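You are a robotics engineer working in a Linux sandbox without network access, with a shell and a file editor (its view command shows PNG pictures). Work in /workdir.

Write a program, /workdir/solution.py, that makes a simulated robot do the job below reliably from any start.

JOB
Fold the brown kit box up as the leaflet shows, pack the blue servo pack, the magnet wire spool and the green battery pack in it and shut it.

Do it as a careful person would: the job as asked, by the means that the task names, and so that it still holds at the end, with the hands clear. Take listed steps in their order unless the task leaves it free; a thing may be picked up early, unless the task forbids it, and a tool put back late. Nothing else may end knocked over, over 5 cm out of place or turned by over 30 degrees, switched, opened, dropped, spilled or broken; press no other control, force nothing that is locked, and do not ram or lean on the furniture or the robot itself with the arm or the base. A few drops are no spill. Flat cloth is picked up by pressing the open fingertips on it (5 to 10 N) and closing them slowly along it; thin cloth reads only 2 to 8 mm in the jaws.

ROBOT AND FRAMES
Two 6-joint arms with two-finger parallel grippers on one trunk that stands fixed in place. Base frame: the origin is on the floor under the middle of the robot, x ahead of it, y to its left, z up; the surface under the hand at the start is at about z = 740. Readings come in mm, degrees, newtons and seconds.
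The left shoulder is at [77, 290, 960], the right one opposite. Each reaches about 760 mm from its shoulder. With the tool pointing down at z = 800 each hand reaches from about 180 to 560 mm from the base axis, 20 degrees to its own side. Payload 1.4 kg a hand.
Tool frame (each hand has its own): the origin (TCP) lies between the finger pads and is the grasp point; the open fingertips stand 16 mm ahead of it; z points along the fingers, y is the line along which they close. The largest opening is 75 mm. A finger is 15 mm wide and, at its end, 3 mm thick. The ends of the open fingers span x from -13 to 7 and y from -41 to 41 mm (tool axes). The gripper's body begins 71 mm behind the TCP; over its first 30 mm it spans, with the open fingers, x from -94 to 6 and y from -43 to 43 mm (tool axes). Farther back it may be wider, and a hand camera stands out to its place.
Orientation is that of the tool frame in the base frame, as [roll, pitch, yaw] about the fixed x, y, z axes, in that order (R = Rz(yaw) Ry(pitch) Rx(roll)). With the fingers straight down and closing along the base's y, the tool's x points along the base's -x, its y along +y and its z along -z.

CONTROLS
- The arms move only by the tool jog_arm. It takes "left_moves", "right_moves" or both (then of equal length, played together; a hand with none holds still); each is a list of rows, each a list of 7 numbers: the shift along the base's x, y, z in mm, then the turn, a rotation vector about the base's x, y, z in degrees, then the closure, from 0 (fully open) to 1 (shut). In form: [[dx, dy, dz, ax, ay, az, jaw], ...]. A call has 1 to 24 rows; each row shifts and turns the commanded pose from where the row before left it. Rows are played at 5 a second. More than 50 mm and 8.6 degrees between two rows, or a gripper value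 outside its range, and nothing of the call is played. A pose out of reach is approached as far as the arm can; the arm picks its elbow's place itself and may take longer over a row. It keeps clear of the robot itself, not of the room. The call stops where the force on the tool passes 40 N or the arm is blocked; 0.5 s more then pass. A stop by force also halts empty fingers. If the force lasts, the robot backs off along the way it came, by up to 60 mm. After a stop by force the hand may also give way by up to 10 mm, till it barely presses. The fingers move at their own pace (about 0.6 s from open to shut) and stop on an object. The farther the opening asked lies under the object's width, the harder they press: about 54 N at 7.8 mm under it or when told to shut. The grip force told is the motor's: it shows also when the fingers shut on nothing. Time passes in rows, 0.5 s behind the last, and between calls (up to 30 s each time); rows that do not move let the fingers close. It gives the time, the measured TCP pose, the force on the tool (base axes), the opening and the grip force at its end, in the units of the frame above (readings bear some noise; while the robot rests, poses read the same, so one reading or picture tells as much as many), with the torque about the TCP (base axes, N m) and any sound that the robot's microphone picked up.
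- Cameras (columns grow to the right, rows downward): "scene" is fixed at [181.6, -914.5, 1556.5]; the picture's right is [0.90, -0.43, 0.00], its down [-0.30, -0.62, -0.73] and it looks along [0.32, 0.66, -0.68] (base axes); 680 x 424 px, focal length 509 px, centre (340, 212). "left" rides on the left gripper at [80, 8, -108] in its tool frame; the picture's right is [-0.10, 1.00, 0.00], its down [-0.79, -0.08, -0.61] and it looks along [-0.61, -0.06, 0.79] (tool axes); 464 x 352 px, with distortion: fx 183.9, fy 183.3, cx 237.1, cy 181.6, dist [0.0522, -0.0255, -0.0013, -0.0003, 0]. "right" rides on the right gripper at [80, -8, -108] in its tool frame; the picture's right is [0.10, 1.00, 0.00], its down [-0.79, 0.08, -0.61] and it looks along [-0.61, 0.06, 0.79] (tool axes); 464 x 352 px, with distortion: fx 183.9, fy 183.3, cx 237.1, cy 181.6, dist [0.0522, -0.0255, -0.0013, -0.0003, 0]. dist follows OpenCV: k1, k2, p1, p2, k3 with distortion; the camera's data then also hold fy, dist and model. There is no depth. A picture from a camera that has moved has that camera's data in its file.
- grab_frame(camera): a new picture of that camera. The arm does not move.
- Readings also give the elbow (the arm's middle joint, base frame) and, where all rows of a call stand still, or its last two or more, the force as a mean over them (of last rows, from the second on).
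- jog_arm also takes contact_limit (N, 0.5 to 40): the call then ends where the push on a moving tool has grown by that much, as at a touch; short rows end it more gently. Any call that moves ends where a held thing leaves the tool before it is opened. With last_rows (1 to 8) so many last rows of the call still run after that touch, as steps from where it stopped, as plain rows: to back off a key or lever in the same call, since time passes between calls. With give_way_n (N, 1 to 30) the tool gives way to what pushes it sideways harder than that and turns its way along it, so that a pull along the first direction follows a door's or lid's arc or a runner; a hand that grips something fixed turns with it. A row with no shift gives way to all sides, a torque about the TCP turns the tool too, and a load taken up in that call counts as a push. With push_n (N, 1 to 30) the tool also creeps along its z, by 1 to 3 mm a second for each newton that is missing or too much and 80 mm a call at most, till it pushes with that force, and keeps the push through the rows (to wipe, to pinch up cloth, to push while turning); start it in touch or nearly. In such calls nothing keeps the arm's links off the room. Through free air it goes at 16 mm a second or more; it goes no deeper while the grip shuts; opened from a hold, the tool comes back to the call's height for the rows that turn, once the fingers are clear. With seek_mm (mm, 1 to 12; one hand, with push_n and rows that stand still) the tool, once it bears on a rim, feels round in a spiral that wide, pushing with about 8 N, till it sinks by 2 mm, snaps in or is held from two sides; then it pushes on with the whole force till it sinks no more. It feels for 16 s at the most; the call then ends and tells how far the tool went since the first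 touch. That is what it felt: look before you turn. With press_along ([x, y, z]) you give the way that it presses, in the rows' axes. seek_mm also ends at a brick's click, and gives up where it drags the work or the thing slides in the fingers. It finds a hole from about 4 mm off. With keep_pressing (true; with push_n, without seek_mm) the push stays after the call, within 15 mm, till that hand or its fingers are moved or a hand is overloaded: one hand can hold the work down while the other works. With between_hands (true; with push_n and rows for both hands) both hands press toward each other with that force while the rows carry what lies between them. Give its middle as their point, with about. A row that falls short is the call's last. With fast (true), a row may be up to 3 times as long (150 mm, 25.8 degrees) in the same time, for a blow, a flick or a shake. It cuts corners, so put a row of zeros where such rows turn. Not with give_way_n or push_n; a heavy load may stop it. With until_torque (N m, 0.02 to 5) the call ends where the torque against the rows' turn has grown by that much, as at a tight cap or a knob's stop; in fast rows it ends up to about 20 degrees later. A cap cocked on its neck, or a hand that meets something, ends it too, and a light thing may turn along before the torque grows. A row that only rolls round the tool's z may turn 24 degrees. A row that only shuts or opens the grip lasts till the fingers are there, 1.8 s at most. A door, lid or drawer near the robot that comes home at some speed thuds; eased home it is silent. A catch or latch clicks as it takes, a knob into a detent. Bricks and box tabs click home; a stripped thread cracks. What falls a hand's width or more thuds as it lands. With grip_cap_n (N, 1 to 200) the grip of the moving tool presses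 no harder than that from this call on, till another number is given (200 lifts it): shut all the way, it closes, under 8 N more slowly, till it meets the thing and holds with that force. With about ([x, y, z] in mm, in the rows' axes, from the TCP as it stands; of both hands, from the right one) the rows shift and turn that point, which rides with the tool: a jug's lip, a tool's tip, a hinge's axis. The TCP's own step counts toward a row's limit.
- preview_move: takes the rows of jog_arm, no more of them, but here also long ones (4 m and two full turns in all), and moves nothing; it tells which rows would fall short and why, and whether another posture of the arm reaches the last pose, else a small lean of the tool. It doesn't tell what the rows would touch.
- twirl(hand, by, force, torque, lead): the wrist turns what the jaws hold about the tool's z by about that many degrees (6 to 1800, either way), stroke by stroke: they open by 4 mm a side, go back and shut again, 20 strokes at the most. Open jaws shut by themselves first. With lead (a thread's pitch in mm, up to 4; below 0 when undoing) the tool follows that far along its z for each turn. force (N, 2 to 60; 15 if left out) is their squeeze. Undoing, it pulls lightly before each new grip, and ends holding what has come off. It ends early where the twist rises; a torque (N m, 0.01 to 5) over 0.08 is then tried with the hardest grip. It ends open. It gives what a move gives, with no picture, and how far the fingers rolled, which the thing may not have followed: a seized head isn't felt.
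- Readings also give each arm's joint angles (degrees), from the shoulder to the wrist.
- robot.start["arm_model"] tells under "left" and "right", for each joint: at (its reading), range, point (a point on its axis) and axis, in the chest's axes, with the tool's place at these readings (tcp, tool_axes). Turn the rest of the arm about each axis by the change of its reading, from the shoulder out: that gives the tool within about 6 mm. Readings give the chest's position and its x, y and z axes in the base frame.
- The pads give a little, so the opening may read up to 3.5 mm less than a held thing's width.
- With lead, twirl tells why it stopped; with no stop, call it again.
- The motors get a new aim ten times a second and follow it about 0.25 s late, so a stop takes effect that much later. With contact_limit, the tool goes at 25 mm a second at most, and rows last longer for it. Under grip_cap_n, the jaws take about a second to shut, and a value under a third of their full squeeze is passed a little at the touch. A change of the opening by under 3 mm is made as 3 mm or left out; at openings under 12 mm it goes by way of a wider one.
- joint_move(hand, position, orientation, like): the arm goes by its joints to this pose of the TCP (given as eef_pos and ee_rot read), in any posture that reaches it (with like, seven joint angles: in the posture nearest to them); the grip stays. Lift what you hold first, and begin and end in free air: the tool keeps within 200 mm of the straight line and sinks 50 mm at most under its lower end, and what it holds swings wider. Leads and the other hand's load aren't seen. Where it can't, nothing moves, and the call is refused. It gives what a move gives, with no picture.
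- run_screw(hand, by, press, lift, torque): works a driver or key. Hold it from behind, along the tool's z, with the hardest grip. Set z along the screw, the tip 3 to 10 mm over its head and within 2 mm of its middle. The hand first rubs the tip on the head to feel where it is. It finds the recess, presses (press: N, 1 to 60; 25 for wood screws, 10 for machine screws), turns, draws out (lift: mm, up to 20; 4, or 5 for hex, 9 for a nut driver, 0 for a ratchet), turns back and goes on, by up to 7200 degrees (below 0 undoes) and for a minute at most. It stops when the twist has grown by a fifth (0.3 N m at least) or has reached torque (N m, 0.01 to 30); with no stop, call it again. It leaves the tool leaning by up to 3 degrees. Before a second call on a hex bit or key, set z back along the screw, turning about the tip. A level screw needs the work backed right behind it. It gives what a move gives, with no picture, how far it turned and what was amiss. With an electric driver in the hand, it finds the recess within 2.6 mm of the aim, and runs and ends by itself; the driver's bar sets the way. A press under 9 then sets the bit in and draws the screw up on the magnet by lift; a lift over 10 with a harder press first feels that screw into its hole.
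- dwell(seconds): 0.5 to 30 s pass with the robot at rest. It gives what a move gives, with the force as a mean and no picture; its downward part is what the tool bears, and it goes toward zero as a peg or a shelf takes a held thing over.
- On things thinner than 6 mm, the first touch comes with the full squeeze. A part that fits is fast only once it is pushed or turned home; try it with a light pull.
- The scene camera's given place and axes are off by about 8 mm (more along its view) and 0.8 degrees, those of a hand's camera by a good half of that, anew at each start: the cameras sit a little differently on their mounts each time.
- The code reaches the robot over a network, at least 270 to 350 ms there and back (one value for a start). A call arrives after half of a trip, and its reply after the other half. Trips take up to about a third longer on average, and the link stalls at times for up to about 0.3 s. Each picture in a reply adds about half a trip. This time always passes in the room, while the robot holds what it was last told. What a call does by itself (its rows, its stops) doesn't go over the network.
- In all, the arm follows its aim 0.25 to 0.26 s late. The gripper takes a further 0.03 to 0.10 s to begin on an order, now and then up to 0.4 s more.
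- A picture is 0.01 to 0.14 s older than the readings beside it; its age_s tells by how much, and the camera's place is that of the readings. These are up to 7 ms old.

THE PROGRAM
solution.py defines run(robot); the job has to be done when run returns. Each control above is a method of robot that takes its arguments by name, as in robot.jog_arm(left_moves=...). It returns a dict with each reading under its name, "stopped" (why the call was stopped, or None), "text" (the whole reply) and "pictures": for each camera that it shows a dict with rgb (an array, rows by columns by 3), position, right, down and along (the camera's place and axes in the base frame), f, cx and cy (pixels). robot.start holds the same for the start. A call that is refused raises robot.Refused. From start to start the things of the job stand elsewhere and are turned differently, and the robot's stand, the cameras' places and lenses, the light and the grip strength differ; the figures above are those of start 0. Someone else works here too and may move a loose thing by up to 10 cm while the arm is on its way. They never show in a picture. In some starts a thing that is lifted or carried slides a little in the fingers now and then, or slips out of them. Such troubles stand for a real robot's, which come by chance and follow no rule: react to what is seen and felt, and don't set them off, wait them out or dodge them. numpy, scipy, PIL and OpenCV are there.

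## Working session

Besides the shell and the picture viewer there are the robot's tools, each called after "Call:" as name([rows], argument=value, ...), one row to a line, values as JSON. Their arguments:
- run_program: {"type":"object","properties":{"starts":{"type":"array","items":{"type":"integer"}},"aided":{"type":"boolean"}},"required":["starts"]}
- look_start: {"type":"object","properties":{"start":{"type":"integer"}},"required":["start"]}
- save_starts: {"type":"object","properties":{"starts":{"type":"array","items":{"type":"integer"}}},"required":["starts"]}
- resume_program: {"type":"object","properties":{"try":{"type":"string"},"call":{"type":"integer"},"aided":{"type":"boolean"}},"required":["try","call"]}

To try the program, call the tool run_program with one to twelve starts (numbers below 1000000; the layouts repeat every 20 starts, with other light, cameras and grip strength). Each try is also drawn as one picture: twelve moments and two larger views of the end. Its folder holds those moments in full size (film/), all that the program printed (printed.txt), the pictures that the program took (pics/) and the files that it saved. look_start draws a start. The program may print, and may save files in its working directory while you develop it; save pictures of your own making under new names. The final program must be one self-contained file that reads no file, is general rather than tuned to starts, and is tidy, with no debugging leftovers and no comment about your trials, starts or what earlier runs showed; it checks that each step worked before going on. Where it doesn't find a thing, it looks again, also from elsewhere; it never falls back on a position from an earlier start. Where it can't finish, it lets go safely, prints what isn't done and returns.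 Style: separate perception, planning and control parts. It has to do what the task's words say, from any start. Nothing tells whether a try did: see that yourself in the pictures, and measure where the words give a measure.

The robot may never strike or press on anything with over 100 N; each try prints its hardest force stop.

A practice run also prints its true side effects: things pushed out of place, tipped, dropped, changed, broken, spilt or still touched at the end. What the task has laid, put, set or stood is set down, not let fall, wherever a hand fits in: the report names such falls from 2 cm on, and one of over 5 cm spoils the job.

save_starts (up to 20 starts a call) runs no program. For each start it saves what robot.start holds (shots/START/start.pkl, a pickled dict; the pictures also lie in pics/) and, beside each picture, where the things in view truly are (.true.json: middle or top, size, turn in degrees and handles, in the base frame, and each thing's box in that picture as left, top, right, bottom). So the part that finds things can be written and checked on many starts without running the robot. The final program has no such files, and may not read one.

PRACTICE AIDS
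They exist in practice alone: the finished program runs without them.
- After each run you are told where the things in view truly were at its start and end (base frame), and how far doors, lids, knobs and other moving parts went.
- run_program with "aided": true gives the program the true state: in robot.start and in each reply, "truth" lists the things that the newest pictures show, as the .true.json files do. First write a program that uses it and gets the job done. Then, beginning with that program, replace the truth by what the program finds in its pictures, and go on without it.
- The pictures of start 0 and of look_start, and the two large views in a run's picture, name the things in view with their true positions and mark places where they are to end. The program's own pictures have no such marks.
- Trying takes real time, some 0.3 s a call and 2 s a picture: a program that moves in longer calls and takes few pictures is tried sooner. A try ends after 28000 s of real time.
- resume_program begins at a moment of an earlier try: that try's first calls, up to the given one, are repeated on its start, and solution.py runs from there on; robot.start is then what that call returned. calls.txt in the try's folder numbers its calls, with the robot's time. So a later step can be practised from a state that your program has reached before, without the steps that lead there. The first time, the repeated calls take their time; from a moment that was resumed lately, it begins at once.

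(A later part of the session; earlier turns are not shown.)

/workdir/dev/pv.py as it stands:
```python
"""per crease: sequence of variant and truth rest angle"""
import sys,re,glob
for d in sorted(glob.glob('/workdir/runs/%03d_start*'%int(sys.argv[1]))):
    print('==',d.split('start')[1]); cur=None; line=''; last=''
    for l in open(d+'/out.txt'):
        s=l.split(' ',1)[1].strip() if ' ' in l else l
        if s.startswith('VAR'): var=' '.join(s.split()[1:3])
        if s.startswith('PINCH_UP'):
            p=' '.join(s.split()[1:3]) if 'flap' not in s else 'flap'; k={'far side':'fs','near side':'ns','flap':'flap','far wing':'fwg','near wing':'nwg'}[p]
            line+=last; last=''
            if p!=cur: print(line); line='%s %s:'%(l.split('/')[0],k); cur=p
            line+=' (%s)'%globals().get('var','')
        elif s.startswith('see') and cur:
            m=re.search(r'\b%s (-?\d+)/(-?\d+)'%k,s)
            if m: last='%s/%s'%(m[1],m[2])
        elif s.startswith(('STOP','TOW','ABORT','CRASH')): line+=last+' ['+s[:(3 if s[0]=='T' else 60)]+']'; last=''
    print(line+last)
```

```bash
cd /workdir && python dev/lv.py 64 12 160 260 v | cut -c1-170 | head -75; python dev/lv.py 65 12 160 260 v | cut -c1-170 | head -75
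```

```text
161 == snapshot 2
161 station (349,87,-4) -> (340,50,-11) -7>24 1s
163 TOW  l ['far side', (87.0), 180] -0 0 r24 |l fs 91/88
169 PRESS_DOWN  r -30 -5 1 -48 -11 -27 r11
172 PEEL  l 0 -9 -3 r11 |l fw -0/0 wt 0/0(5) |r wt 2/0(4)
180 PRESS_DOWN  r -30 -8 -0 -57 -12 -28 r13
183 PEEL  l 0 -8 -3 r12 |l fw 12/14 wt 1/0(5) |l wt 0/0(4)
188 ROLL_OVER  l 0 -4 -1 r13 12 -0
189 l g[-4 170 4] e[-1 -5 -0] F[3 1 -3] w0/0 nbe=86 fbe=85 fw=14 ns=85 fs=88 ffe=84 nfe=85
190 l g[-4 167 18] e[4 -3 1] F[4 3 -2] w2/2 nbe=86 fbe=85 fw=19 ns=85 fs=88 ffe=84 nfe=85
191 l g[-4 161 31] e[4 -1 -1] F[4 3 -3] w4/4 iw=2 wt=2 nbe=86 fbe=85 fw=24 ns=85 fs=88 ffe=84 nfe=85
192 l g[-4 153 42] e[4 -0 -0] F[4 4 -2] w6/6 iw=3 wt=4 nbe=86 fbe=85 fw=30 ns=85 fs=88 ffe=84 nfe=85
193 l g[-4 144 52] e[4 1 0] F[3 4 -2] w6/8 iw=5 wt=6 nbe=86 fbe=85 fw=35 ns=85 ffe=84 fs=88 nfe=85
194 l g[-4 134 61] e[4 2 1] F[2 3 -1] w9/9 iw=7 wt=8 nbe=86 fbe=85 fw=42 ns=85 ffe=84 nfe=85 fs=87
195 l g[-4 124 67] e[4 0 1] F[1 3 -1] w13/11 iw=6 wt=7 nbe=86 fw=50 fbe=85 ns=85 ffe=84 nfe=85 fs=86
196 l g[-4 115 72] e[4 1 1] F[4 4 -1] w17/17 iw=6 wt=6 nbe=86 fw=58 fbe=85 ns=85 ffe=85 nfe=85 fs=86
197 l g[-4 104 75] e[4 2 -1] F[4 4 -1] w25/25 iw=5 wt=6 nbe=86 fw=65 fbe=85 ns=84 ffe=86 nfe=86 fs=86
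198 l g[-4 94 77] e[4 0 -1] F[4 3 -1] w32/32 iw=5 wt=5 nbe=86 fw=73 fbe=85 ns=84 ffe=87 nfe=87 fs=85
199 l g[-4 84 77] e[3 1 -1] F[3 4 -1] w38/38 iw=4 wt=5 nbe=86 fw=81 fbe=85 ffe=88 nfe=88 ns=84 fs=85
200 l g[-4 74 76] e[1 -1 -3] F[4 3 -2] w41/41 wt=5 iw=4 fw=90 nbe=86 nfe=90 ffe=90 fbe=85 ns=84 fs=85
201 l g[-4 65 73] e[2 4 -3] F[1 5 1] w44/45 wt=10 iw=6 fw=91 nbe=86 nfe=92 ffe=93 fbe=85 ns=84 fs=85
202 l g[-4 58 69] e[3 10 -3] F[3 8 2] w44/45 wt=12 iw=7 fw=92 nbe=86 ffe=109 nfe=106 fbe=85 ns=84 fs=85
203 l g[-4 52 64] e[3 11 -0] F[3 9 4] w44/45 wt=17 iw=8 fw=94 nbe=85 fbe=85 ffe=123 ns=83 nfe=143 fs=80
204 l g[-4 49 58] e[3 8 2] F[3 9 4] w44/44 wt=42 fw=96 iw=8 nbe=84 ffe=125 fbe=85 ns=82 nfe=148 fs=78
205 l g[-4 47 52] e[3 4 4] F[-0 8 4] w44/42 wt=61 fw=97 iw=8 nbe=83 ffe=128 fbe=85 ns=80 nfe=148 fs=76
206 l g[-4 47 46] e[3 1 10] F[-0 9 8] w40/39 wt=61 iw=8 fw=97 nbe=82 ffe=129 fbe=85 nfe=143 ns=79 fs=76
207 l g[-4 49 39] e[3 -1 15] F[-5 10 14] w37/36 wt=61 iw=8 fw=98 nbe=82 ffe=130 fbe=85 nfe=138 ns=78 fs=76
208 l g[-4 51 34] e[3 -4 20] F[-3 9 17] w30/31 wt=62 iw=8 fw=98 nbe=82 ffe=130 nfe=136 fbe=85 ns=77 fs=76
209 l g[-4 53 29] e[3 -6 24] F[-3 9 21] w26/27 wt=63 iw=8 fw=98 nbe=82 ffe=131 nfe=133 fbe=85 ns=76 fs=77
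210 l g[-4 57 25] e[3 -9 28] F[-2 8 22] w22/22 wt=63 iw=7 fw=98 nbe=81 ffe=132 nfe=133 fbe=85 ns=76 fs=77
211 l g[-4 62 22] e[3 -12 30] F[-1 3 24] w17/16 wt=64 iw=7 fw=98 nbe=81 ffe=133 nfe=134 fbe=85 ns=76 fs=77
212 l g[-4 67 21] e[3 -16 32] F[-1 1 24] w10/10 wt=65 iw=7 fw=97 nbe=81 ffe=133 nfe=134 fbe=85 ns=77 fs=77
213 l g[-4 67 21] e[4 -20 32] F[-1 -0 23] w0/0 iw=6 wt=66 fw=97 nbe=81 ffe=134 nfe=135 fbe=85 ns=77 fs=78
214 l g[-4 67 72] e[1 4 -2] F[1 0 -2] w24/24 iw=3 wt=44 fw=87 nbe=81 nfe=94 fbe=85 ffe=94 ns=78 fs=78 |l m0.76/52 NONET(359,67,-9) fw 12/87(5) wt 0/44(5) iw -1/3(5) fs 91
222 PRESS_DOWN  r -30 -15 -8 -58 -3 -20 r16 |l wt 29/37(5) iw 12/1(6)
225 ROLL_OVER  l 0 -9 2 r20 56 40
226 l g[-9 104 76] e[-1 -1 3] F[3 3 -1] w0/0 wt=38 nbe=81 fw=57 fbe=85 nfe=85 ns=79 ffe=84 fs=79
227 l g[-9 94 78] e[0 1 2] F[1 1 -0] w11/11 wt=38 nbe=81 fw=63 fbe=85 nfe=85 ffe=84 ns=79 fs=79
228 l g[-9 84 77] e[2 0 2] F[1 3 2] w22/22 wt=38 nbe=81 fw=71 fbe=85 nfe=85 ffe=85 ns=79 fs=79
229 l g[-9 75 76] e[2 -1 1] F[-0 2 2] w33/33 iw=2 wt=45 fw=76 nbe=81 nfe=86 fbe=85 ffe=86 ns=79 fs=79
230 l g[-9 66 73] e[2 -3 2] F[0 2 4] w44/44 wt=50 iw=4 fw=82 nbe=81 nfe=88 ffe=88 fbe=85 ns=79 fs=79
231 l g[-9 59 69] e[2 -5 1] F[4 1 2] w44/45 wt=55 iw=5 fw=88 nbe=81 nfe=97 ffe=97 fbe=85 ns=80 fs=80
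232 l g[-9 53 64] e[2 -4 2] F[4 2 3] w44/45 wt=58 iw=7 fw=92 nbe=81 nfe=103 ffe=103 fbe=85 ns=82 fs=82
233 l g[-9 49 59] e[2 -1 5] F[2 3 5] w44/44 wt=60 iw=11 fw=92 nbe=81 nfe=104 ffe=103 fbe=85 ns=82 fs=82
234 l g[-9 47 52] e[2 -1 8] F[-1 4 8] w42/42 wt=64 iw=14 fw=92 nbe=81 nfe=104 ffe=104 fbe=85 ns=84 fs=84
235 l g[-9 47 46] e[2 -1 12] F[-0 3 11] w38/39 wt=66 iw=17 fw=92 nbe=81 nfe=104 ffe=104 fbe=85 ns=84 fs=85
236 l g[-9 49 40] e[1 -3 14] F[-4 5 16] w36/36 wt=69 iw=24 fw=91 nbe=81 nfe=104 ffe=103 fbe=85 ns=86 fs=86
237 l g[-9 50 34] e[1 -3 16] F[-3 4 17] w32/32 wt=70 iw=29 fw=91 nbe=81 nfe=103 ffe=102 fbe=85 ns=88 fs=87
239 l g[-9 53 29] e[0 -2 4] F[-0 2 9] w26/27 wt=98 iw=40 fw=90 nbe=81 nfe=90 ffe=90 fbe=85 ns=90 fs=90
240 l g[-9 57 25] e[0 -2 7] F[-2 2 9] w22/22 wt=98 iw=48 fw=90 nbe=81 nfe=90 ffe=90 fbe=85 ns=90 fs=90
241 l g[-9 62 22] e[1 0 8] F[2 0 10] w18/16 wt=97 iw=59 fw=90 nbe=81 nfe=90 ffe=90 fbe=85 ns=90 fs=90
242 l g[-9 67 21] e[1 -1 10] F[1 -1 12] w18/10 wt=97 iw=60 fw=90 nbe=81 nfe=90 ffe=90 fbe=85 ns=90 fs=90
243 l g[-9 67 21] e[1 -1 10] F[0 1 12] w16/0 wt=89 iw=72 fw=90 nbe=81 nfe=90 ffe=90 fbe=85 ns=89 fs=90
244 l g[-9 67 72] e[-2 3 2] F[1 0 -2] w23/24 iw=37 wt=58 nbe=81 fw=61 fbe=84 nfe=85 ffe=87 ns=85 fs=88 |l fw 57/60 wt 48/58(6) iw 53/37(8)
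245 station (351,70,-10) -> (367,45,-12) 6>24 1s
247 NOTE [('right hand out of reach, approached as far as the arm can', 'row 15 (row 15: joint 4 at its end (1 is at the shoulder); short b |l wt 45/56(5) iw 51/37(6) ffe
249 TOW  l ['far side', (89.0), 180] -0 0 r24 |l wt 44/56(4) iw 49/37(4) fs 91/88 ffe 87/86(8) nfe 88/85(8) |r wt 44/56 iw 48/37 ffe 85/86 nfe 91/85
256 PRESS_DOWN  r -30 -12 -12 -62 -3 -18 r17 |l wt 42/56 iw 46/37
259 ROLL_OVER  l 0 -0 1 r24 57 83
260 l g[-0 79 68] e[-2 -2 2] F[-1 -0 2] w0/0 iw=37 wt=56 fw=56 nbe=81 fbe=84 ffe=86 nfe=85 ns=85 fs=88
  File "<string>", line 100, in run
  File "solution.py", line 4, in main
    steps_from(job)
    ~~~~~~~~~~^^^^^
  File "<string>", line 87, in steps_from
  File "<string>", line 2330, in persist
  File "<string>", line 2234, in raise_back_wall
TypeError: slice indices must be integers or None or have an __index__ method


snap /workdir/runs/064_start12/snap_2.pkl 0.005656854249492863 ['stopped', 'text', 'time_s', 'left_eef_pos', 'left_ee_rot', 'left_contact_force', 'left_mean force', 'left
161 station (349,87,-4) -> (336,55,-10) -11>24 4s
163 TOW  l ['far side', (87.0), 180] -0 0 r24 |l fs 91/88
170 PRESS_DOWN  r -30 16 -5 164 -3 -14 r23
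173 PEEL_FRONT  l 0 -0 -0 r24 |l fw -0/0 wt -2/-0(5) iw -1/-0(5) |l wt -2/-0(4) iw -1/-0(4)
178 PEEL_FRONT  l 0 -0 -0 r24 |l fw 1/0 wt -3/-0(5) iw -2/-0(5) |l wt -3/-0(4) iw -2/-0(5)
183 PEEL_FRONT  l 0 -0 -0 r24 |l fw 1/0 wt -4/-0(5) iw -3/-0(5) |l wt -4/-0(4) iw -2/-0(5)
188 PEEL_FRONT  l 0 -0 -0 r24 |l fw 1/0 wt -4/0(5) iw -2/0(5) |l wt -4/0(4) iw -2/0(5)
193 PEEL_FRONT  l 0 -0 -0 r24 |l fw 2/1 wt -5/-0(5) iw -3/-0(5) |l wt -5/-0(4) iw -2/-0(5)
198 PEEL_FRONT  l 0 -0 -0 r24 |l fw 14/14 wt -5/0(5) iw -2/1(5) |l wt -5/0(5) iw -3/1(5)
203 RAISE_FRONT  l 0 -1 -1 r24
204 l g[-1 171 11] e[-6 -7 7] F[2 5 -2] w0/0 fw=18 fs=88 ns=85 nfe=85 ffe=84
205 l g[-1 171 11] e[-6 -7 7] F[-1 3 -1] w0/0 fw=18 fs=88 ns=85 nfe=85 ffe=84
206 l g[-1 171 11] e[-5 -7 6] F[2 3 -1] w0/0 fw=18 fs=88 ns=85 nfe=85 ffe=84
207 l g[-1 166 26] e[-4 -4 1] F[2 3 -2] w0/0 iw=2 wt=2 fw=22 fs=88 ns=85 nfe=85 ffe=84
208 l g[-1 159 40] e[-4 -2 -1] F[3 4 -2] w0/0 iw=3 wt=4 fw=28 fs=88 ns=85 nfe=85 ffe=84
209 l g[-1 149 53] e[-4 0 -3] F[2 3 -3] w0/0 iw=5 wt=5 fw=34 fs=88 ns=85 nfe=85 ffe=84
210 l g[-1 138 64] e[-4 2 -4] F[3 3 -2] w0/0 iw=6 wt=7 fw=40 fs=88 nfe=85 ns=85 ffe=84
211 l g[-1 125 73] e[-2 3 -3] F[3 3 -2] w0/0 iw=6 wt=7 fw=49 fs=87 nfe=85 ffe=84 ns=85
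212 l g[-1 111 80] e[-1 3 -3] F[4 3 -2] w0/0 iw=6 wt=7 fw=60 fs=86 ffe=86 nfe=85 ns=85
213 l g[-1 98 85] e[-1 3 -3] F[3 3 -2] w0/0 iw=6 wt=7 fw=69 fs=86 ffe=87 nfe=86 ns=84
214 l g[-1 85 87] e[-1 2 -2] F[4 3 -2] w0/0 iw=6 wt=7 fw=79 fs=86 ffe=88 nfe=88 ns=84
215 l g[-1 166 86] e[2 -0 2] F[-1 0 -2] w0/0 fs=86 ns=84 fw=37 ffe=84 nfe=85 |l fw 42/37(7) wt -5/1(5) iw -2/1(5) |l fw 39/37 wt -5/1(4) iw -2/1(5) |l wt -5/1(4) iw -2/1(
220 RAISE_FRONT  l 0 -1 -2 r24
221 l g[-1 151 51] e[-2 -8 9] F[3 2 -1] w0/0 fw=43 fs=86 ns=84 nfe=85 ffe=84
222 l g[-1 151 51] e[-0 -8 7] F[3 1 -0] w0/0 fw=43 fs=86 ns=84 ffe=84 nfe=85
223 l g[-1 151 51] e[1 -8 6] F[3 3 -0] w0/0 fw=43 fs=86 ffe=84 ns=84 nfe=85
224 l g[-1 144 58] e[1 -3 3] F[3 2 -2] w0/0 fw=45 fs=86 ffe=84 ns=84 nfe=85
225 l g[-1 136 65] e[2 -2 1] F[4 2 -2] w0/0 fw=50 fs=86 ffe=84 nfe=85 ns=84
226 l g[-1 128 71] e[2 -0 0] F[4 3 -1] w0/0 wt=2 fw=54 fs=85 ffe=84 nfe=85 ns=84
227 l g[-1 119 76] e[2 2 -1] F[4 2 -1] w0/0 wt=2 fw=59 fs=85 ffe=85 nfe=85 ns=84
228 l g[-1 110 81] e[2 1 -1] F[4 4 -1] w0/0 iw=2 wt=2 fw=66 fs=85 ffe=86 nfe=86 ns=84
229 l g[-1 101 84] e[1 2 -2] F[4 2 -2] w0/0 iw=2 wt=3 fw=71 fs=84 ffe=87 nfe=86 ns=84
230 l g[-1 93 86] e[1 2 -2] F[4 2 -1] w0/0 iw=3 wt=4 fw=76 fs=84 ffe=88 nfe=87 ns=84
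231 l g[-1 84 87] e[1 2 -2] F[4 3 -1] w0/0 iw=3 wt=4 fw=82 fs=84 ffe=88 nfe=88 ns=84
232 l g[-1 165 87] e[1 1 3] F[1 -0 -2] w0/0 fs=84 ns=84 fw=41 ffe=84 nfe=85 |l fw 39/41(9) wt -5/1(5) iw -2/1(5) |l fw 43/41 wt -4/1(5) iw -1/1(5) |l wt -4/1(5) iw -1/1(5
240 HOOK_FRONT  l 0 -0 -0 r24
241 l g[-6 135 54] e[1 -2 -1] F[-1 -0 2] w2/0 iw=5 wt=4 fw=37 nfe=85 ffe=84 ns=84 fs=84
243 l g[-6 108 27] e[-1 3 3] F[-4 3 14] w2/0 iw=115 fw=14 wt=9 nfe=85 ffe=100 ns=84 fs=87
244 l g[-6 126 95] e[-5 -1 1] F[0 -1 -3] w42/42 iw=64 fw=22 nfe=85 ffe=84 ns=84 fs=87 |l fw 17/22(4) wt 47/1(9) iw 25/64(7) |r wt 42/1(6) iw 23/64(6)
248 PRESS_DOWN  r -30 -5 1 -48 -16 -17 r15 |l wt 43/1(4) iw 25/64(4)
251 RAISE_FRONT  l 0 -5 -3 r21
252 l g[-5 119 2] e[2 -8 9] F[4 3 -2] w0/0 fw=33 iw=64 ffe=84 nfe=85 ns=84 fs=87
253 l g[-5 119 2] e[3 -8 9] F[2 2 -1] w0/0 fw=33 iw=64 ffe=84 nfe=85 ns=84 fs=87
254 l g[-5 119 2] e[3 -8 8] F[1 1 -1] w0/0 fw=33 iw=64 ffe=84 nfe=85 ns=84 fs=87
255 l g[-5 116 9] e[2 -5 3] F[3 1 -3] w0/0 fw=33 iw=64 ffe=84 nfe=85 ns=84 fs=87
256 l g[-5 113 15] e[2 -3 1] F[4 2 -3] w0/0 fw=38 iw=64 ffe=84 nfe=85 ns=84 fs=87
257 l g[-5 108 20] e[2 -1 -1] F[4 2 -4] w0/0 fw=42 iw=64 ffe=84 nfe=85 ns=84 fs=87
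258 l g[-5 103 25] e[3 0 -1] F[3 2 -4] w0/0 fw=48 iw=64 ffe=84 nfe=85 ns=84 fs=87
259 l g[-5 97 29] e[3 0 -1] F[4 3 -2] w0/0 fw=56 iw=64 ffe=85 nfe=85 ns=84 fs=86
260 l g[-5 91 32] e[3 4 -2] F[3 4 -2] w0/0 fw=59 iw=64 ffe=86 nfe=85 ns=84 fs=86
```

```bash
cd /workdir && python dev/lv.py 66 12 224 312 v | sed 's/ns=[0-9]*//; s/fs=[0-9]*//' | cut -c1-110
```

```text
snap /workdir/runs/064_start12/snap_2.pkl 0.005656854249492863 ['stopped', 'text', 'time_s', 'left_eef_pos', '
225 HOOK_FRONT  l 0 -0 -0 r24
226 l g[-6 134 55] e[-2 -2 -2] F[0 -1 1] w2/0 iw=3 wt=3 fw=40 nfe=85 ffe=84  
228 l g[-6 111 25] e[0 1 4] F[-3 2 14] w2/0 iw=114 fw=14 wt=9 nfe=85 ffe=100  
229 l g[-6 127 94] e[-1 -3 2] F[-0 -1 -1] w42/42 iw=64 fw=22 nfe=85 ffe=84   |l fw 22/22 wt 6/1(7) iw 63/64(8)
233 PRESS_DOWN  r -30 2 1 -53 -15 -2 r15 |l wt 4/1(4) iw 61/64(5)
236 TUCK_FRONT  l 0 -6 3 r18
237 l g[-6 121 63] e[0 1 1] F[4 2 -2] w52/52 iw=68 wt=2 fw=32   nfe=85 ffe=84
238 l g[-6 108 71] e[2 1 -1] F[4 3 -2] w52/52 iw=72 wt=2 fw=39 nfe=85 ffe=84  
239 l g[-6 95 76] e[2 2 -2] F[4 3 -2] w52/52 iw=75 wt=2 fw=48 nfe=85 ffe=84  
240 l g[-6 82 77] e[1 2 -1] F[4 3 -1] w52/52 iw=77 wt=3 fw=56 nfe=85 ffe=85  
241 l g[-6 76 74] e[2 2 0] F[2 2 0] w52/52 wt=3 iw=80 fw=60 nfe=85 ffe=86  
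242 l g[-6 69 70] e[2 2 -0] F[-0 2 3] w52/50 wt=4 iw=84 fw=64 nfe=85 ffe=86  
243 l g[-6 62 66] e[1 -0 -1] F[1 2 3] w49/49 wt=5 iw=93 fw=68 nfe=86 ffe=87  
244 l g[-6 55 61] e[0 -1 -1] F[2 1 3] w46/46 iw=100 wt=6 fw=68 nfe=86 ffe=87  
245 l g[-6 50 56] e[1 1 0] F[3 2 2] w43/44 iw=104 wt=7 fw=73 nfe=92 ffe=87  
246 l g[-6 46 49] e[0 0 1] F[1 3 -0] w40/42 iw=108 wt=7 fw=80 nfe=88 ffe=88  
247 l g[-6 44 43] e[-0 -1 1] F[-2 2 2] w40/39 iw=112 wt=7 fw=84 nfe=89 ffe=89  
248 l g[-6 44 36] e[-2 -1 -3] F[-3 3 4] w36/37 iw=122 wt=8 fw=87 nfe=89 ffe=89  
249 l g[-6 46 30] e[-2 -0 -2] F[-4 3 5] w32/33 iw=130 wt=8 fw=90 nfe=90 ffe=90  
250 l g[-6 49 24] e[-2 -0 1] F[-4 3 4] w28/29 iw=132 wt=11 fw=90 nfe=90 ffe=90  
251 l g[-6 54 18] e[-2 0 6] F[-4 4 6] w24/24 iw=132 wt=18 fw=90 nfe=90 ffe=90  
252 l g[-6 60 14] e[-1 1 11] F[4 -1 7] w19/17 iw=130 wt=27 fw=90 nfe=90 ffe=90  
253 l g[-6 60 14] e[-1 1 10] F[2 -1 7] w18/17 iw=128 fw=90 wt=31 nfe=90 ffe=90  
254 l g[-6 60 14] e[-1 1 9] F[4 -0 8] w18/17 iw=127 fw=90 wt=34 nfe=90 ffe=90  
255 l g[-6 68 13] e[-1 0 9] F[5 -2 7] w13/9 iw=127 fw=91 wt=43 nfe=90 ffe=90  
256 l g[-6 68 13] e[-1 1 8] F[4 -2 6] w12/9 iw=125 fw=90 wt=47 nfe=90 ffe=90  
257 l g[-6 68 13] e[-1 1 8] F[4 -3 7] w12/9 iw=124 fw=90 wt=49 nfe=90 ffe=90  
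258 l g[-6 71 11] e[-2 3 8] F[-5 3 6] w8/0 iw=120 fw=90 wt=59 nfe=90 ffe=90  
259 l g[-6 71 72] e[2 2 2] F[-0 -0 -1] w26/26 iw=76 wt=29 fw=52 nfe=85 ffe=86   |l fw 53/52 wt 37/29(12) iw 73
261 NOTE [('the right forearm leant on something, up to 9 N', '')] |l m0.69/67 (342,52,-10)T(350,58,-10) wt 29
262 TUCK_FRONT  l 0 2 -0 r14
263 l g[2 67 64] e[-4 -1 -4] F[-1 1 3] w48/49 iw=83 wt=31 fw=54 ffe=86 nfe=85  
264 l g[2 55 61] e[-3 -0 -3] F[3 1 -2] w48/46 iw=83 wt=31 fw=61 ffe=86 nfe=88  
265 l g[2 50 56] e[-3 1 -0] F[3 2 0] w45/44 iw=84 wt=31 fw=68 ffe=87 nfe=96  
266 l g[2 46 49] e[-3 -1 -1] F[-0 1 -0] w43/42 iw=87 wt=32 fw=76 ffe=88 nfe=99  
267 l g[2 44 43] e[-4 -1 -2] F[-2 0 0] w40/39 iw=92 wt=34 fw=81 ffe=89 nfe=89  
268 l g[2 44 36] e[-4 -1 -7] F[-4 1 2] w37/37 iw=100 wt=37 fw=84 ffe=89 nfe=89  
269 l g[2 46 30] e[-4 -0 -4] F[-5 2 2] w32/33 iw=106 fw=86 wt=39 ffe=89 nfe=89  
270 l g[2 49 24] e[-5 0 -1] F[-5 2 2] w28/29 iw=110 fw=88 wt=41 ffe=89 nfe=89  
271 l g[2 54 18] e[-4 0 3] F[-4 2 5] w24/24 iw=114 fw=89 wt=42 ffe=90 nfe=90  
272 l g[2 60 14] e[-3 2 4] F[3 -1 2] w16/17 iw=122 fw=90 wt=46 ffe=90 nfe=90  
273 l g[2 68 13] e[-3 -0 5] F[4 -3 -1] w12/9 iw=123 fw=90 wt=51 ffe=90 nfe=90  
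274 l g[2 71 11] e[-4 2 4] F[-4 2 3] w8/0 iw=120 fw=90 wt=59 ffe=90 nfe=90  
275 l g[2 71 72] e[-0 1 2] F[0 -0 -2] w26/26 iw=76 wt=31 fw=52 ffe=86 nfe=85   |l fw 53/52 wt 37/31(12) iw 75/
277 NOTE [('the right forearm leant on something, up to 5 N', '')] |l m0.68/65 (343,52,-10)T(351,59,-9) wt 29/
278 TUCK_FRONT  l 0 -1 0 r14
279 l g[-1 68 63] e[-3 -2 -2] F[-0 2 2] w48/49 wt=32 iw=79 fw=55 ffe=86 nfe=85  
280 l g[-1 56 61] e[-2 -1 -3] F[4 1 -0] w46/46 iw=81 wt=33 fw=63 ffe=87 nfe=92  
281 l g[-1 50 56] e[-2 0 -1] F[2 2 0] w43/44 iw=82 wt=33 fw=71 ffe=87 nfe=100  
282 l g[-1 46 49] e[-3 -0 -2] F[-1 1 -2] w40/42 iw=88 wt=34 fw=78 ffe=88 nfe=92  
283 l g[-1 44 43] e[-3 -1 -3] F[-2 2 0] w39/39 iw=92 wt=36 fw=81 ffe=89 nfe=89  
284 l g[-1 44 36] e[-3 -0 -5] F[-4 1 4] w36/37 iw=99 wt=38 fw=84 ffe=89 nfe=89  
285 l g[-1 46 30] e[-3 0 -3] F[-5 1 3] w32/33 iw=104 fw=86 wt=40 ffe=89 nfe=89  
286 l g[-1 49 24] e[-3 0 -1] F[-4 2 2] w28/29 iw=109 fw=88 wt=42 ffe=89 nfe=89  
287 l g[-1 54 18] e[-3 -0 2] F[-2 3 3] w24/24 iw=113 fw=89 wt=44 ffe=90 nfe=90  
288 l g[-1 60 14] e[-2 1 3] F[4 -1 1] w17/17 iw=120 fw=90 wt=47 ffe=90 nfe=90  
289 l g[-1 68 13] e[-2 -0 3] F[6 -4 0] w12/9 fw=90 iw=123 wt=52 ffe=90 nfe=90  
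290 l g[-1 71 11] e[-3 2 3] F[-5 3 3] w8/0 iw=120 fw=90 wt=60 ffe=90 nfe=90  
291 l g[-1 71 72] e[0 -1 1] F[0 1 -2] w26/26 iw=76 wt=32 fw=52 ffe=86 nfe=85   |l fw 52/52 wt 39/32(11) iw 71/
293 NOTE [('the right forearm leant on something, up to 5 N', '')] |l wt 31/32(7) iw 70/76(7) ffe 88/86(8) nfe
294 TUCK_FRONT  l 0 -2 0 r14
295 l g[-2 69 63] e[-2 -0 -2] F[-0 1 2] w48/49 iw=80 wt=33 fw=52 ffe=85 nfe=85  
296 l g[-2 57 61] e[-1 -2 -2] F[4 3 -1] w48/46 iw=81 wt=34 fw=62 ffe=86 nfe=93  
297 l g[-2 50 56] e[-2 2 -1] F[3 3 1] w42/44 iw=83 wt=34 fw=69 ffe=92 nfe=100  
298 l g[-2 46 49] e[-2 -1 -1] F[-0 2 -1] w42/42 iw=85 wt=34 fw=79 ffe=89 nfe=105  
299 l g[-2 44 43] e[-1 1 1] F[-3 1 1] w39/39 iw=91 wt=33 fw=80 ffe=89 nfe=90  
300 l g[-2 44 36] e[-2 -0 -5] F[-3 2 5] w35/37 iw=98 wt=39 fw=84 ffe=89 nfe=89  
301 l g[-2 46 30] e[-2 -0 -3] F[-4 1 3] w32/33 iw=103 fw=86 wt=41 ffe=89 nfe=89  
302 l g[-2 49 24] e[-2 0 -0] F[-5 3 3] w28/29 iw=107 fw=87 wt=43 ffe=89 nfe=89  
303 l g[-2 54 18] e[-2 1 2] F[-4 3 4] w23/24 iw=113 fw=89 wt=45 ffe=90 nfe=90  
304 l g[-2 60 14] e[-1 1 4] F[4 -1 2] w16/17 iw=120 fw=90 wt=48 ffe=90 nfe=90  
305 l g[-2 68 13] e[-1 0 4] F[4 -3 -0] w12/9 fw=90 iw=123 wt=52 ffe=90 nfe=90  
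306 l g[-2 71 11] e[-2 2 4] F[-5 3 4] w8/0 iw=120 fw=90 wt=60 ffe=90 nfe=90  
307 l g[-2 71 72] e[0 1 1] F[-0 0 -2] w26/26 iw=76 wt=33 fw=52 ffe=86 nfe=85   |l fw 53/52 wt 38/33(11) iw 75/
310 TUCK_FRONT  l 0 -3 1 r15
311 l g[-3 69 63] e[-3 -0 -2] F[-1 1 3] w49/49 wt=34 iw=79 fw=54 ffe=86 nfe=85  
312 l g[-3 57 61] e[-2 -1 -2] F[2 2 -1] w46/46 iw=80 wt=34 fw=61 ffe=86 nfe=92  
```

```bash
cd /workdir && ls -la old/ old/src10 | head -40; grep -n "front\|FRONT\|Roll\|ROLL" old/src10/g_job.py old/src11/g_job.py | cut -c1-190 | head -40; for r in 60 61 62; do python dev/pv.py $r | cut -c1-260 | head -8; done
```

```text
old/:
total 48
drwxr-xr-x  8 agent agent  4096 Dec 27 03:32 .
drwxr-xr-x 10 agent agent  4096 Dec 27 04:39 ..
-rw-r--r--  1 agent agent 12547 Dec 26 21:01 hook_ctx4.py
drwxr-xr-x  2 agent agent  4096 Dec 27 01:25 src10
drwxr-xr-x  2 agent agent  4096 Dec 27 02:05 src11
drwxr-xr-x  2 agent agent  4096 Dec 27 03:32 src12
drwxr-xr-x  2 agent agent  4096 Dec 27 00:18 src8
drwxr-xr-x  2 agent agent  4096 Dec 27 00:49 src9
drwxr-xr-x  2 agent agent  4096 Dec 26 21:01 src_ctx4

old/src10:
total 144
drwxr-xr-x 2 agent agent  4096 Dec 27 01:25 .
drwxr-xr-x 8 agent agent  4096 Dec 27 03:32 ..
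-rw-r--r-- 1 agent agent  3648 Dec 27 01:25 a_geom.py
-rw-r--r-- 1 agent agent  5689 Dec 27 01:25 b_kin.py
-rw-r--r-- 1 agent agent  7317 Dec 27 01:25 c_box.py
-rw-r--r-- 1 agent agent  5160 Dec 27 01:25 d1_sight.py
-rw-r--r-- 1 agent agent 10827 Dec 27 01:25 d2_fit.py
-rw-r--r-- 1 agent agent  3554 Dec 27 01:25 d3_calib.py
-rw-r--r-- 1 agent agent  4873 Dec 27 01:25 d4_table.py
-rw-r--r-- 1 agent agent  7725 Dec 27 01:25 d5_watch.py
-rw-r--r-- 1 agent agent 10101 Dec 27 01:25 e1_room.py
-rw-r--r-- 1 agent agent 16420 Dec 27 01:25 e2_steps.py
-rw-r--r-- 1 agent agent 10020 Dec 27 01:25 f1_ctrl.py
-rw-r--r-- 1 agent agent  8704 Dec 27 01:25 f2_hands.py
-rw-r--r-- 1 agent agent 18542 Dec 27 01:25 g_job.py
old/src10/g_job.py:11:FRONT = Crease("front wall", vec(0, 71.2, 0), Y, 50, 25, 90, 85)
old/src10/g_job.py:12:EARS = [Ear("far front ear", 1, 1), Ear("near front ear", -1, 1), Ear("far back ear", 1, -1), Ear("near back ear", -1, -1)]
old/src10/g_job.py:13:ROLL, LIFTING, RAISING, SHUTTING = Roll(), LidLifting(), LidRaising(), LidShutting()
old/src10/g_job.py:14:EAR_HOLD, ROLL_HOLD, LID_HOLD = Hold((-180, 135), (40, 28), 12), Hold((-30,), (25, 12), 20), Hold((16,), (35, 12), 13)
old/src10/g_job.py:17:ROLLED = {"front wall": (90, 0), "wall top": (83, 0), "inner wall": (96, 0), "far side": (89.5, 0), "near side": (89.5, 0),
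old/src10/g_job.py:18:          "far front ear": (90, 0), "near front ear": (90, 0)}
old/src10/g_job.py:19:UNROLLED = {"front wall": (40, 15), "wall top": (55, 12), "inner wall": (40, 15)}
old/src10/g_job.py:152:        walls = [c for c in (*SIDES, FRONT) if watch.angle(c.panel) > 30] or [FLAP] * int(watch.angle(FLAP.panel) > 30)
old/src10/g_job.py:245:            if watch.angle("front wall") > 85 and watch.angle("inner wall") > 85:
old/src10/g_job.py:247:            if watch.angle("front wall") < 10:
old/src10/g_job.py:248:                self.crease(TOP, [ROLL])
old/src10/g_job.py:249:            self.make_room([ROLL])
old/src10/g_job.py:250:            self.steady(ROLL_HOLD, ROLL)
old/src10/g_job.py:251:            arm, values = self.approach(ROLL, panels=["front wall"])
old/src10/g_job.py:252:            start = max(watch.angle("front wall"), 0)
old/src10/g_job.py:253:            watch.expect(UNROLLED, ROLLED)
old/src10/g_job.py:254:            self.hands.roll_over(arm, ROLL, values, start)
old/src10/g_job.py:255:            self.look(arm, ["front wall"])
old/src10/g_job.py:257:            raise Failed("the front wall's tabs are not in their slots")
old/src10/g_job.py:379:                ("rolling the front wall over", self.roll_over), ("folding the lid's flap and wings", self.fold_lid),
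old/src11/g_job.py:11:FRONT = Crease("front wall", vec(0, 71.2, 0), Y, 50, 25, 90, 85)
old/src11/g_job.py:12:EARS = [Ear("far back ear", 1, -1), Ear("near back ear", -1, -1), Ear("far front ear", 1, 1), Ear("near front ear", -1, 1)]
old/src11/g_job.py:13:ROLL, LIFTING, RAISING, SHUTTING = Roll(), LidLifting(), LidRaising(), LidShutting()
old/src11/g_job.py:14:EAR_HOLD, ROLL_HOLD, LID_HOLD = Hold((-180, 135), (40, 28), 12), Hold((-30,), (25, 12), 20), Hold((16,), (35, 12), 13)
old/src11/g_job.py:17:ROLLED = {"front wall": (90, 0), "wall top": (83, 0), "inner wall": (96, 0), "far side": (89.5, 0), "near side": (89.5, 0),
old/src11/g_job.py:18:          "far front ear": (90, 0), "near front ear": (90, 0)}
old/src11/g_job.py:19:UNROLLED = {"front wall": (40, 12), "wall top": (35, 12), "inner wall": (35, 15)}
old/src11/g_job.py:152:        walls = [c for c in (*SIDES, FRONT) if watch.angle(c.panel) > 30] or [FLAP] * int(watch.angle(FLAP.panel) > 30)
old/src11/g_job.py:240:        """The inner wall's edge is raised off the table while the front ears are not yet in the hand's way."""
old/src11/g_job.py:247:        watch, walls = self.watch, ["front wall", "wall top", "inner wall"]
old/src11/g_job.py:251:            self.make_room([ROLL])
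old/src11/g_job.py:252:            self.steady(ROLL_HOLD, ROLL)
old/src11/g_job.py:253:            arm, values = self.approach(ROLL, panels=walls[:1])
old/src11/g_job.py:254:            wall, curl = max(watch.angle("front wall"), 0), self.stands_at(TOP)
old/src11/g_job.py:255:            watch.expect({name: (watch.angle(name), 5) for name in walls}, UNROLLED, ROLLED)
old/src11/g_job.py:256:            self.hands.roll_over(arm, ROLL, values, wall, curl)
old/src11/g_job.py:258:        raise Failed("the front wall's tabs are not in their slots")
old/src11/g_job.py:380:                ("rolling the front wall over", self.roll_over), ("folding the lid's flap and wings", self.fold_lid),
== 1

24 fs: ()12/9 ()24/22 ()36/35 ()63/65 ()76/78 [TOW]88/78
67 ns: ()13/15 ()31/34 ()58/60 ()75/76 ()79/81
== 10

24 ns: ()7/6 ()18/21 ()32/34 [TOW]31/29 ()57/58 ()76/76 ()80/81 [TOW]81/81
81 fs: ()19/19 ()36/34 ()62/62 ()75/75 ()80/80
== 12

25 fs: ()22/24 ()41/40 ()78/78 [TOW]78/78
54 ns: () [STOP ('stopped in row 14 (left hand): the force on the tool ]4/0 ()4/0 ()3/0 ()4/0 ()4/0 ()4/0 ()4/0 ()4/1 ()5/2 [ABORT Failed('the near side is not folded')]
== 15

25 ns: ()10/8 ()23/24 ()40/39 ()75/76 ()81/82
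== 12

25 fs: ()6/6 ()12/12 ()19/20 ()34/32 ()57/56 ()75/76 ()81/82 [TOW]83/82Traceback (most recent call last):
  File "/workdir/dev/pv.py", line 9, in <module>
    p=' '.join(s.split()[1:3]) if 'flap' not in s else 'flap'; k={'far side':'fs','near side':'ns','flap':'flap','far wing':'fwg','near wing':'nwg'}[p]
                                                                 ~~~~~~~~~~~~~~~~~~~~~~~~~~~~~~~~~~~~~~~~~~~~~~~~~~~~~~~~~~~~~~~~~~~~~~~~~~~~~~~~~~~^^^
KeyError: 'wall top'
Traceback (most recent call last):
  File "/workdir/dev/pv.py", line 9, in <module>
    p=' '.join(s.split()[1:3]) if 'flap' not in s else 'flap'; k={'far side':'fs','near side':'ns','flap':'flap','far wing':'fwg','near wing':'nwg'}[p]
                                                                 ~~~~~~~~~~~~~~~~~~~~~~~~~~~~~~~~~~~~~~~~~~~~~~~~~~~~~~~~~~~~~~~~~~~~~~~~~~~~~~~~~~~^^^
KeyError: 'wall top'
```

```bash
cd /workdir && for d in 61:12 61:18 62:12 62:18 62:3 62:15; do echo "## $d"; python dev/lv.py ${d%:*} ${d#*:} 0 900 v | grep -A14 -m2 "wall top\|ROLL_OVER" | sed 's/[nf]be=[0-9]*//g; s/[nf]s=[0-9]*//g; s/  */ /g' | cut -c1-130 | head -24; done; grep -n "^TOP" old/src1[01]/g_job.py; sed -n 238,259p old/src11/g_job.py
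```

```text
## 61:12
## 61:18
149 P wall top l 180 7 -26 r21 |l wt -1/1(8) iw -1/-1(8) |l wt -0/1(6) iw 1/-1(7) |l wt -0/1(5) iw 1/-1(6) |l wt -3/1(4) iw -2/-1(
163 P wall top l 180 7 -26 r21 |l wt 3/8(8) iw 2/-0(8) |l wt 5/8(6) iw 4/-0(7) |l wt 1/8(5) iw 0/-0(6) |l wt 3/8(4) iw 2/-0(5) |l 
177 P wall top l 180 7 -25 r21 |l wt 6/9(8) iw 3/3(8) |l wt 8/9(6) iw 5/3(7) |l wt 5/9(5) iw 2/3(5) |l wt 6/9(4) iw 3/3(5) |l wt 8
191 P wall top l 180 7 -24 r21 |l wt 11/11(8) iw 1/4(8) |l wt 10/11(6) iw -0/4(7) |l wt 11/11(5) iw 2/4(5) |l wt 11/11(4) iw 1/4(5
206 P wall top l 180 6 -23 r22 |l wt 14/13(8) iw 3/10(8) fbe 90/-1 |l wt 14/13(6) iw 2/10(6) fbe 90/-1 |l wt 14/13(5) iw 3/10(5) f
220 P wall top l 180 6 -20 r22 |l wt 27/15(7) iw 4/20(8) fbe 90/-1 |l wt 26/15(6) iw 2/20(7) fbe 90/-1 |l wt 26/15(4) iw 3/20(5) f
233 P wall top l 180 7 -21 r22 |l wt 44/28(8) iw 5/25(8) fbe 90/-1 |l wt 43/28(5) iw 4/25(6) fbe 90/-1 |l wt 44/28(4) iw 6/25(4) f
243 P wall top l 180 7 -20 r22 |l wt 68/49(7) iw 12/33(8) |l wt 68/49(5) iw 12/33(6) fbe 90/-1 |l wt 69/49(4) iw 13/33(4) fbe 90/-
255 PRESS_DOWN r -30 -2 -5 -71 -5 -17 r20 |l wt 69/49 iw 13/33 fbe 89/-1
258 ROLL_OVER front wall l 0 0 -0 r24 0 |l fw 53/66 wt 41/54(6) iw 36/30(9) fs 63/77 fbe 89/-1 |l wt 43/50(5) iw 40/33(6) fs 63/77
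279 ROLL_OVER front wall l 0 0 0 r24 53 |l m0.69/59 (349,-110,-21)T(359,-96,-20) fw 69/72 wt 33/5(6) iw 37/98(14) lid 0/7(0) fs 62
301 ROLL_OVER front wall l 0 0 0 r24 68 |l fw 49/53 wt 53/22(6) iw 50/74(7) fs 63/77 fbe 89/-0
321 ABORT Failed("the front wall's tabs are not in their slots")
321 end iw=74 wt=22 fw=53 ffe=86 nfe=85 cpu 63
## 62:12
166 P wall top l 180 0 -0 r24 <12 12 12> |l wt -1/2(9) iw -1/-1(8) fs 80/66 |l wt -1/2(6) iw -0/-1(7) fs 77/66
173 P wall top l 180 0 -0 r24 <12 12 12> |l wt 1/4(9) iw -1/-1(8) fs 74/66 |l wt 2/4(6) iw -1/-1(7)
180 P wall top l 180 0 -0 r24 <12 12 12> |l wt 4/4(9) iw -2/-1(8) |l wt 4/4(6) iw -2/-1(7)
187 P wall top l 180 0 -0 r24 <12 12 12> |l wt 6/4(9) iw -3/-1(8) |l wt 6/4(6) iw -3/-1(7)
194 P wall top l 180 0 -0 r24 <12 12 10> |l wt 6/5(8) iw -4/-1(8) |l wt 6/5(6) iw -3/-1(7)
201 P wall top l 180 0 -0 r24 <12 12 11> |l wt 8/5(8) iw -4/-0(8) |l wt 8/5(6) iw -5/-0(7)
208 P wall top l 180 0 -0 r24 <12 12 11> |l wt 15/15(8) iw -4/-1(8) |l wt 15/15(6) iw -4/-1(7)
215 P wall top l 180 0 0 r24 <15 15 14> |l wt 19/19(8) iw -5/-1(8) |r wt 19(8) iw -5/-1(8)
223 PRESS_DOWN r -180 0 1 -11 -1 2 r24 |l wt 19/19(5) iw -5/-1(6)
226 FOLD_EAR far front ear l -90 0 r24 67 1 |l wt 19/20(5) iw -5/-1(6) ffe 69/67 |l wt 20/20(4) iw -4/-1(5)
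233 FOLD_EAR far front ear l -90 0 r24 68 68 |l iw -2/-1(4) ffe 81/81 |l iw -2/-1(4)
240 FOLD_EAR far front ear l -90 0 r24 81 82 |l ffe 85/86
247 FOLD_EAR near front ear l 90 43 r24 78 0 |l ns 66/76 nfe 5/-2
252 station (236,-48,-47) -> (322,53,-14) -24>24 2s
256 TOW l ['far side', (86.0), 0] 1 2 r24 |l fs 81/83 nbe 83/68 |r nbe 83/68
263 PRESS_DOWN r -180 3 2 17 4 -0 r24 |l nbe 83/68
## 62:18
148 P wall top r 180 15 8 r22 <12 12 11> |r wt 1/1(9) iw -1/-0(8) fs 75/60 |r wt 3/1(6) iw -0/-0(7) fs 73/60
155 P wall top r 180 15 8 r22 <12 12 9> |r wt 4/1(9) iw -2/-1(8) fs 71/60 |r wt 6/1(6) iw -1/-1(7) fs 69/60
162 P wall top r 180 15 8 r22 <12 12 10> |r wt 6/1(9) iw -2/-1(8) |r wt 7/1(6) iw -2/-1(7)
169 P wall top r 180 16 8 r22 <12 12 10> |r wt 8/1(9) iw -3/-1(8) |r wt 8/1(6) iw -3/-1(7)
176 P wall top r 180 15 8 r22 <12 12 11> |r wt 8/1(9) iw -4/-1(8) |r wt 8/1(6) iw -4/-1(7)
183 P wall top r 180 15 8 r21 <12 12 11> |r wt 9/2(9) iw -4/-0(8) |r wt 10/2(6) iw -4/-0(7) fbe 75/82
190 P wall top r 180 15 9 r21 <12 12 9> |r wt 11/6(9) iw -4/-1(8) fbe 75/82 |r wt 12/6(6) iw -4/-1(7) fbe 74/82
197 P wall top r 180 15 9 r21 <15 15 12> |r wt 13/6(9) iw -5/-0(8) fbe 74/82
202 ABORT Failed('the wall top is not folded')
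202 end wt=6 cpu 34
## 62:3
146 P wall top l 180 0 -0 r24 <12 12 12> |l wt -2/1(9) iw -2/-0(8) fs 74/62 |l wt -1/1(6) iw -1/-0(7) fs 71/62
153 P wall top l 180 0 -0 r24 <12 12 13> |l wt 4/4(9) iw -2/-1(8) fs 70/62 |l wt 4/4(6) iw -2/-1(7)
160 P wall top l 180 0 -0 r24 <12 12 13> |l wt 9/10(8) iw -3/-1(8) |l wt 10/10(6) iw -3/-1(7)
168 P wall top l 180 0 -0 r24 <12 12 13> |l wt 18/17(8) iw -3/-1(8) |l wt 18/17(6) iw -4/-1(7)
175 P wall top l 180 0 -0 r24 <16 16 15> |l wt 21/20(8) iw -4/0(8) |l wt 22/20(6) iw -4/0(7)
182 P wall top l 180 0 -0 r24 <16 16 16> |l wt 24/22(8) iw -4/2(8) |r wt 24(8) iw -4(8)
190 PRESS_DOWN r -180 2 -0 -16 -1 -0 r24 |l wt 25/22(5) iw -4/2(6)
193 FOLD_EAR far front ear l -90 0 r16 62 1 |l wt 23/20(5) iw -5(5) ffe 78/77 |l wt 23/20(4) iw -5/2(4)
200 FOLD_EAR far front ear l -90 0 r24 67 78 |l iw -4(4) ffe 84/84
207 FOLD_EAR near front ear l 90 29 r24 79 0 |l ns 74/69 nfe 1/0
214 FOLD_EAR near front ear l 90 19 r24 70 1 |l nfe 86/85
221 == snapshot 2
221 station (376,25,6) -> (371,12,-4) 3>24 1s
223 TOW l ['near side', (80.0), 0] -0 0 r24 |l ns 79/78
229 PRESS_DOWN r -30 -6 -1 -75 -4 -20 r19
232 ROLL_OVER l 0 -9 1 r24 0 23
## 62:15
192 P wall top l 180 -0 0 r24 <12 12 11> |l wt -2/1(9) iw -1/-0(8) fs 80/65 |l wt -2/1(6) iw -0/-0(7) fs 77/65
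199 P wall top l 180 -4 -0 r24 <12 12 12> |l wt 7/7(9) iw -1/2(8) fs 74/65 |l wt 8/7(6) iw -0/2(7)
206 P wall top l 180 -5 -1 r24 <12 12 11> |l wt 17/13(8) iw -1/7(8) |l wt 17/13(6) iw -1/7(7)
213 P wall top l 180 -6 -0 r24 <16 16 15> |l wt 27/17(8) iw -1/12(8) |r wt 27(8) iw -1(8)
222 PRESS_DOWN r -180 -1 -1 -12 1 1 r24 |l wt 28/17(5) iw -1/12(6)
225 FOLD_EAR far front ear l -90 0 r24 66 0 |l wt 27/17(4) iw -1/12(5) ffe 82/81 |l wt 27/17(4) iw -2/12(4)
232 FOLD_EAR far front ear l -90 0 r24 83 82 |l wt 27/17 iw -2/12(4) ffe 85/88 |l wt 27/17 iw -1/12
239 FOLD_EAR near front ear l 90 0 r24 77 0 |l m0.92/58 NONET(397,60,-11) wt 27/17 iw -1/12 ns 73(9) nfe 0/0(6) |l wt 27/17 iw -1/
248 FOLD_EAR near front ear l 90 0 r24 66 1 |l wt 27/17 iw -1/12 ns 62/63 nfe -1/-2 |l wt 27/17 iw -1/12
255 FOLD_EAR near front ear l 90 0 r21 63 0 |l m0.83/66 NONET(353,14,-60) wt 27/15 iw -1/12 ns 59/60(9) nfe 0/-1(6) |l m0.92/58 NO
265 ABORT Failed('the near front ear is not folded')
265 end ffe=87 iw=12 wt=15 cpu 53
old/src10/g_job.py:10:TOP = Crease("wall top", vec(0, 123.7, 0), Y, 52.3, 12, 155, 70, 46, 6, 14, 38)
old/src11/g_job.py:10:TOP = Crease("wall top", vec(0, 123.7, 0), Y, 52.3, 30, 70, 19, steep=90, light_grip=6)

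    def fold_ears(self):
        """The inner wall's edge is raised off the table while the front ears are not yet in the hand's way."""
        for number, ear in enumerate(EARS):
            if ear is EARS[2] and self.watch.angle(ear.panel) < 30:
                self.crease(TOP, EARS[2:])
            self.fold_ear(ear, EARS[number + 1:])

    def roll_over(self):
        watch, walls = self.watch, ["front wall", "wall top", "inner wall"]
        for _ in range(4):
            if sum(map(watch.angle, walls)) > 260:
                return
            self.make_room([ROLL])
            self.steady(ROLL_HOLD, ROLL)
            arm, values = self.approach(ROLL, panels=walls[:1])
            wall, curl = max(watch.angle("front wall"), 0), self.stands_at(TOP)
            watch.expect({name: (watch.angle(name), 5) for name in walls}, UNROLLED, ROLLED)
            self.hands.roll_over(arm, ROLL, values, wall, curl)
            self.look(arm, walls[:1])
        raise Failed("the front wall's tabs are not in their slots")
```

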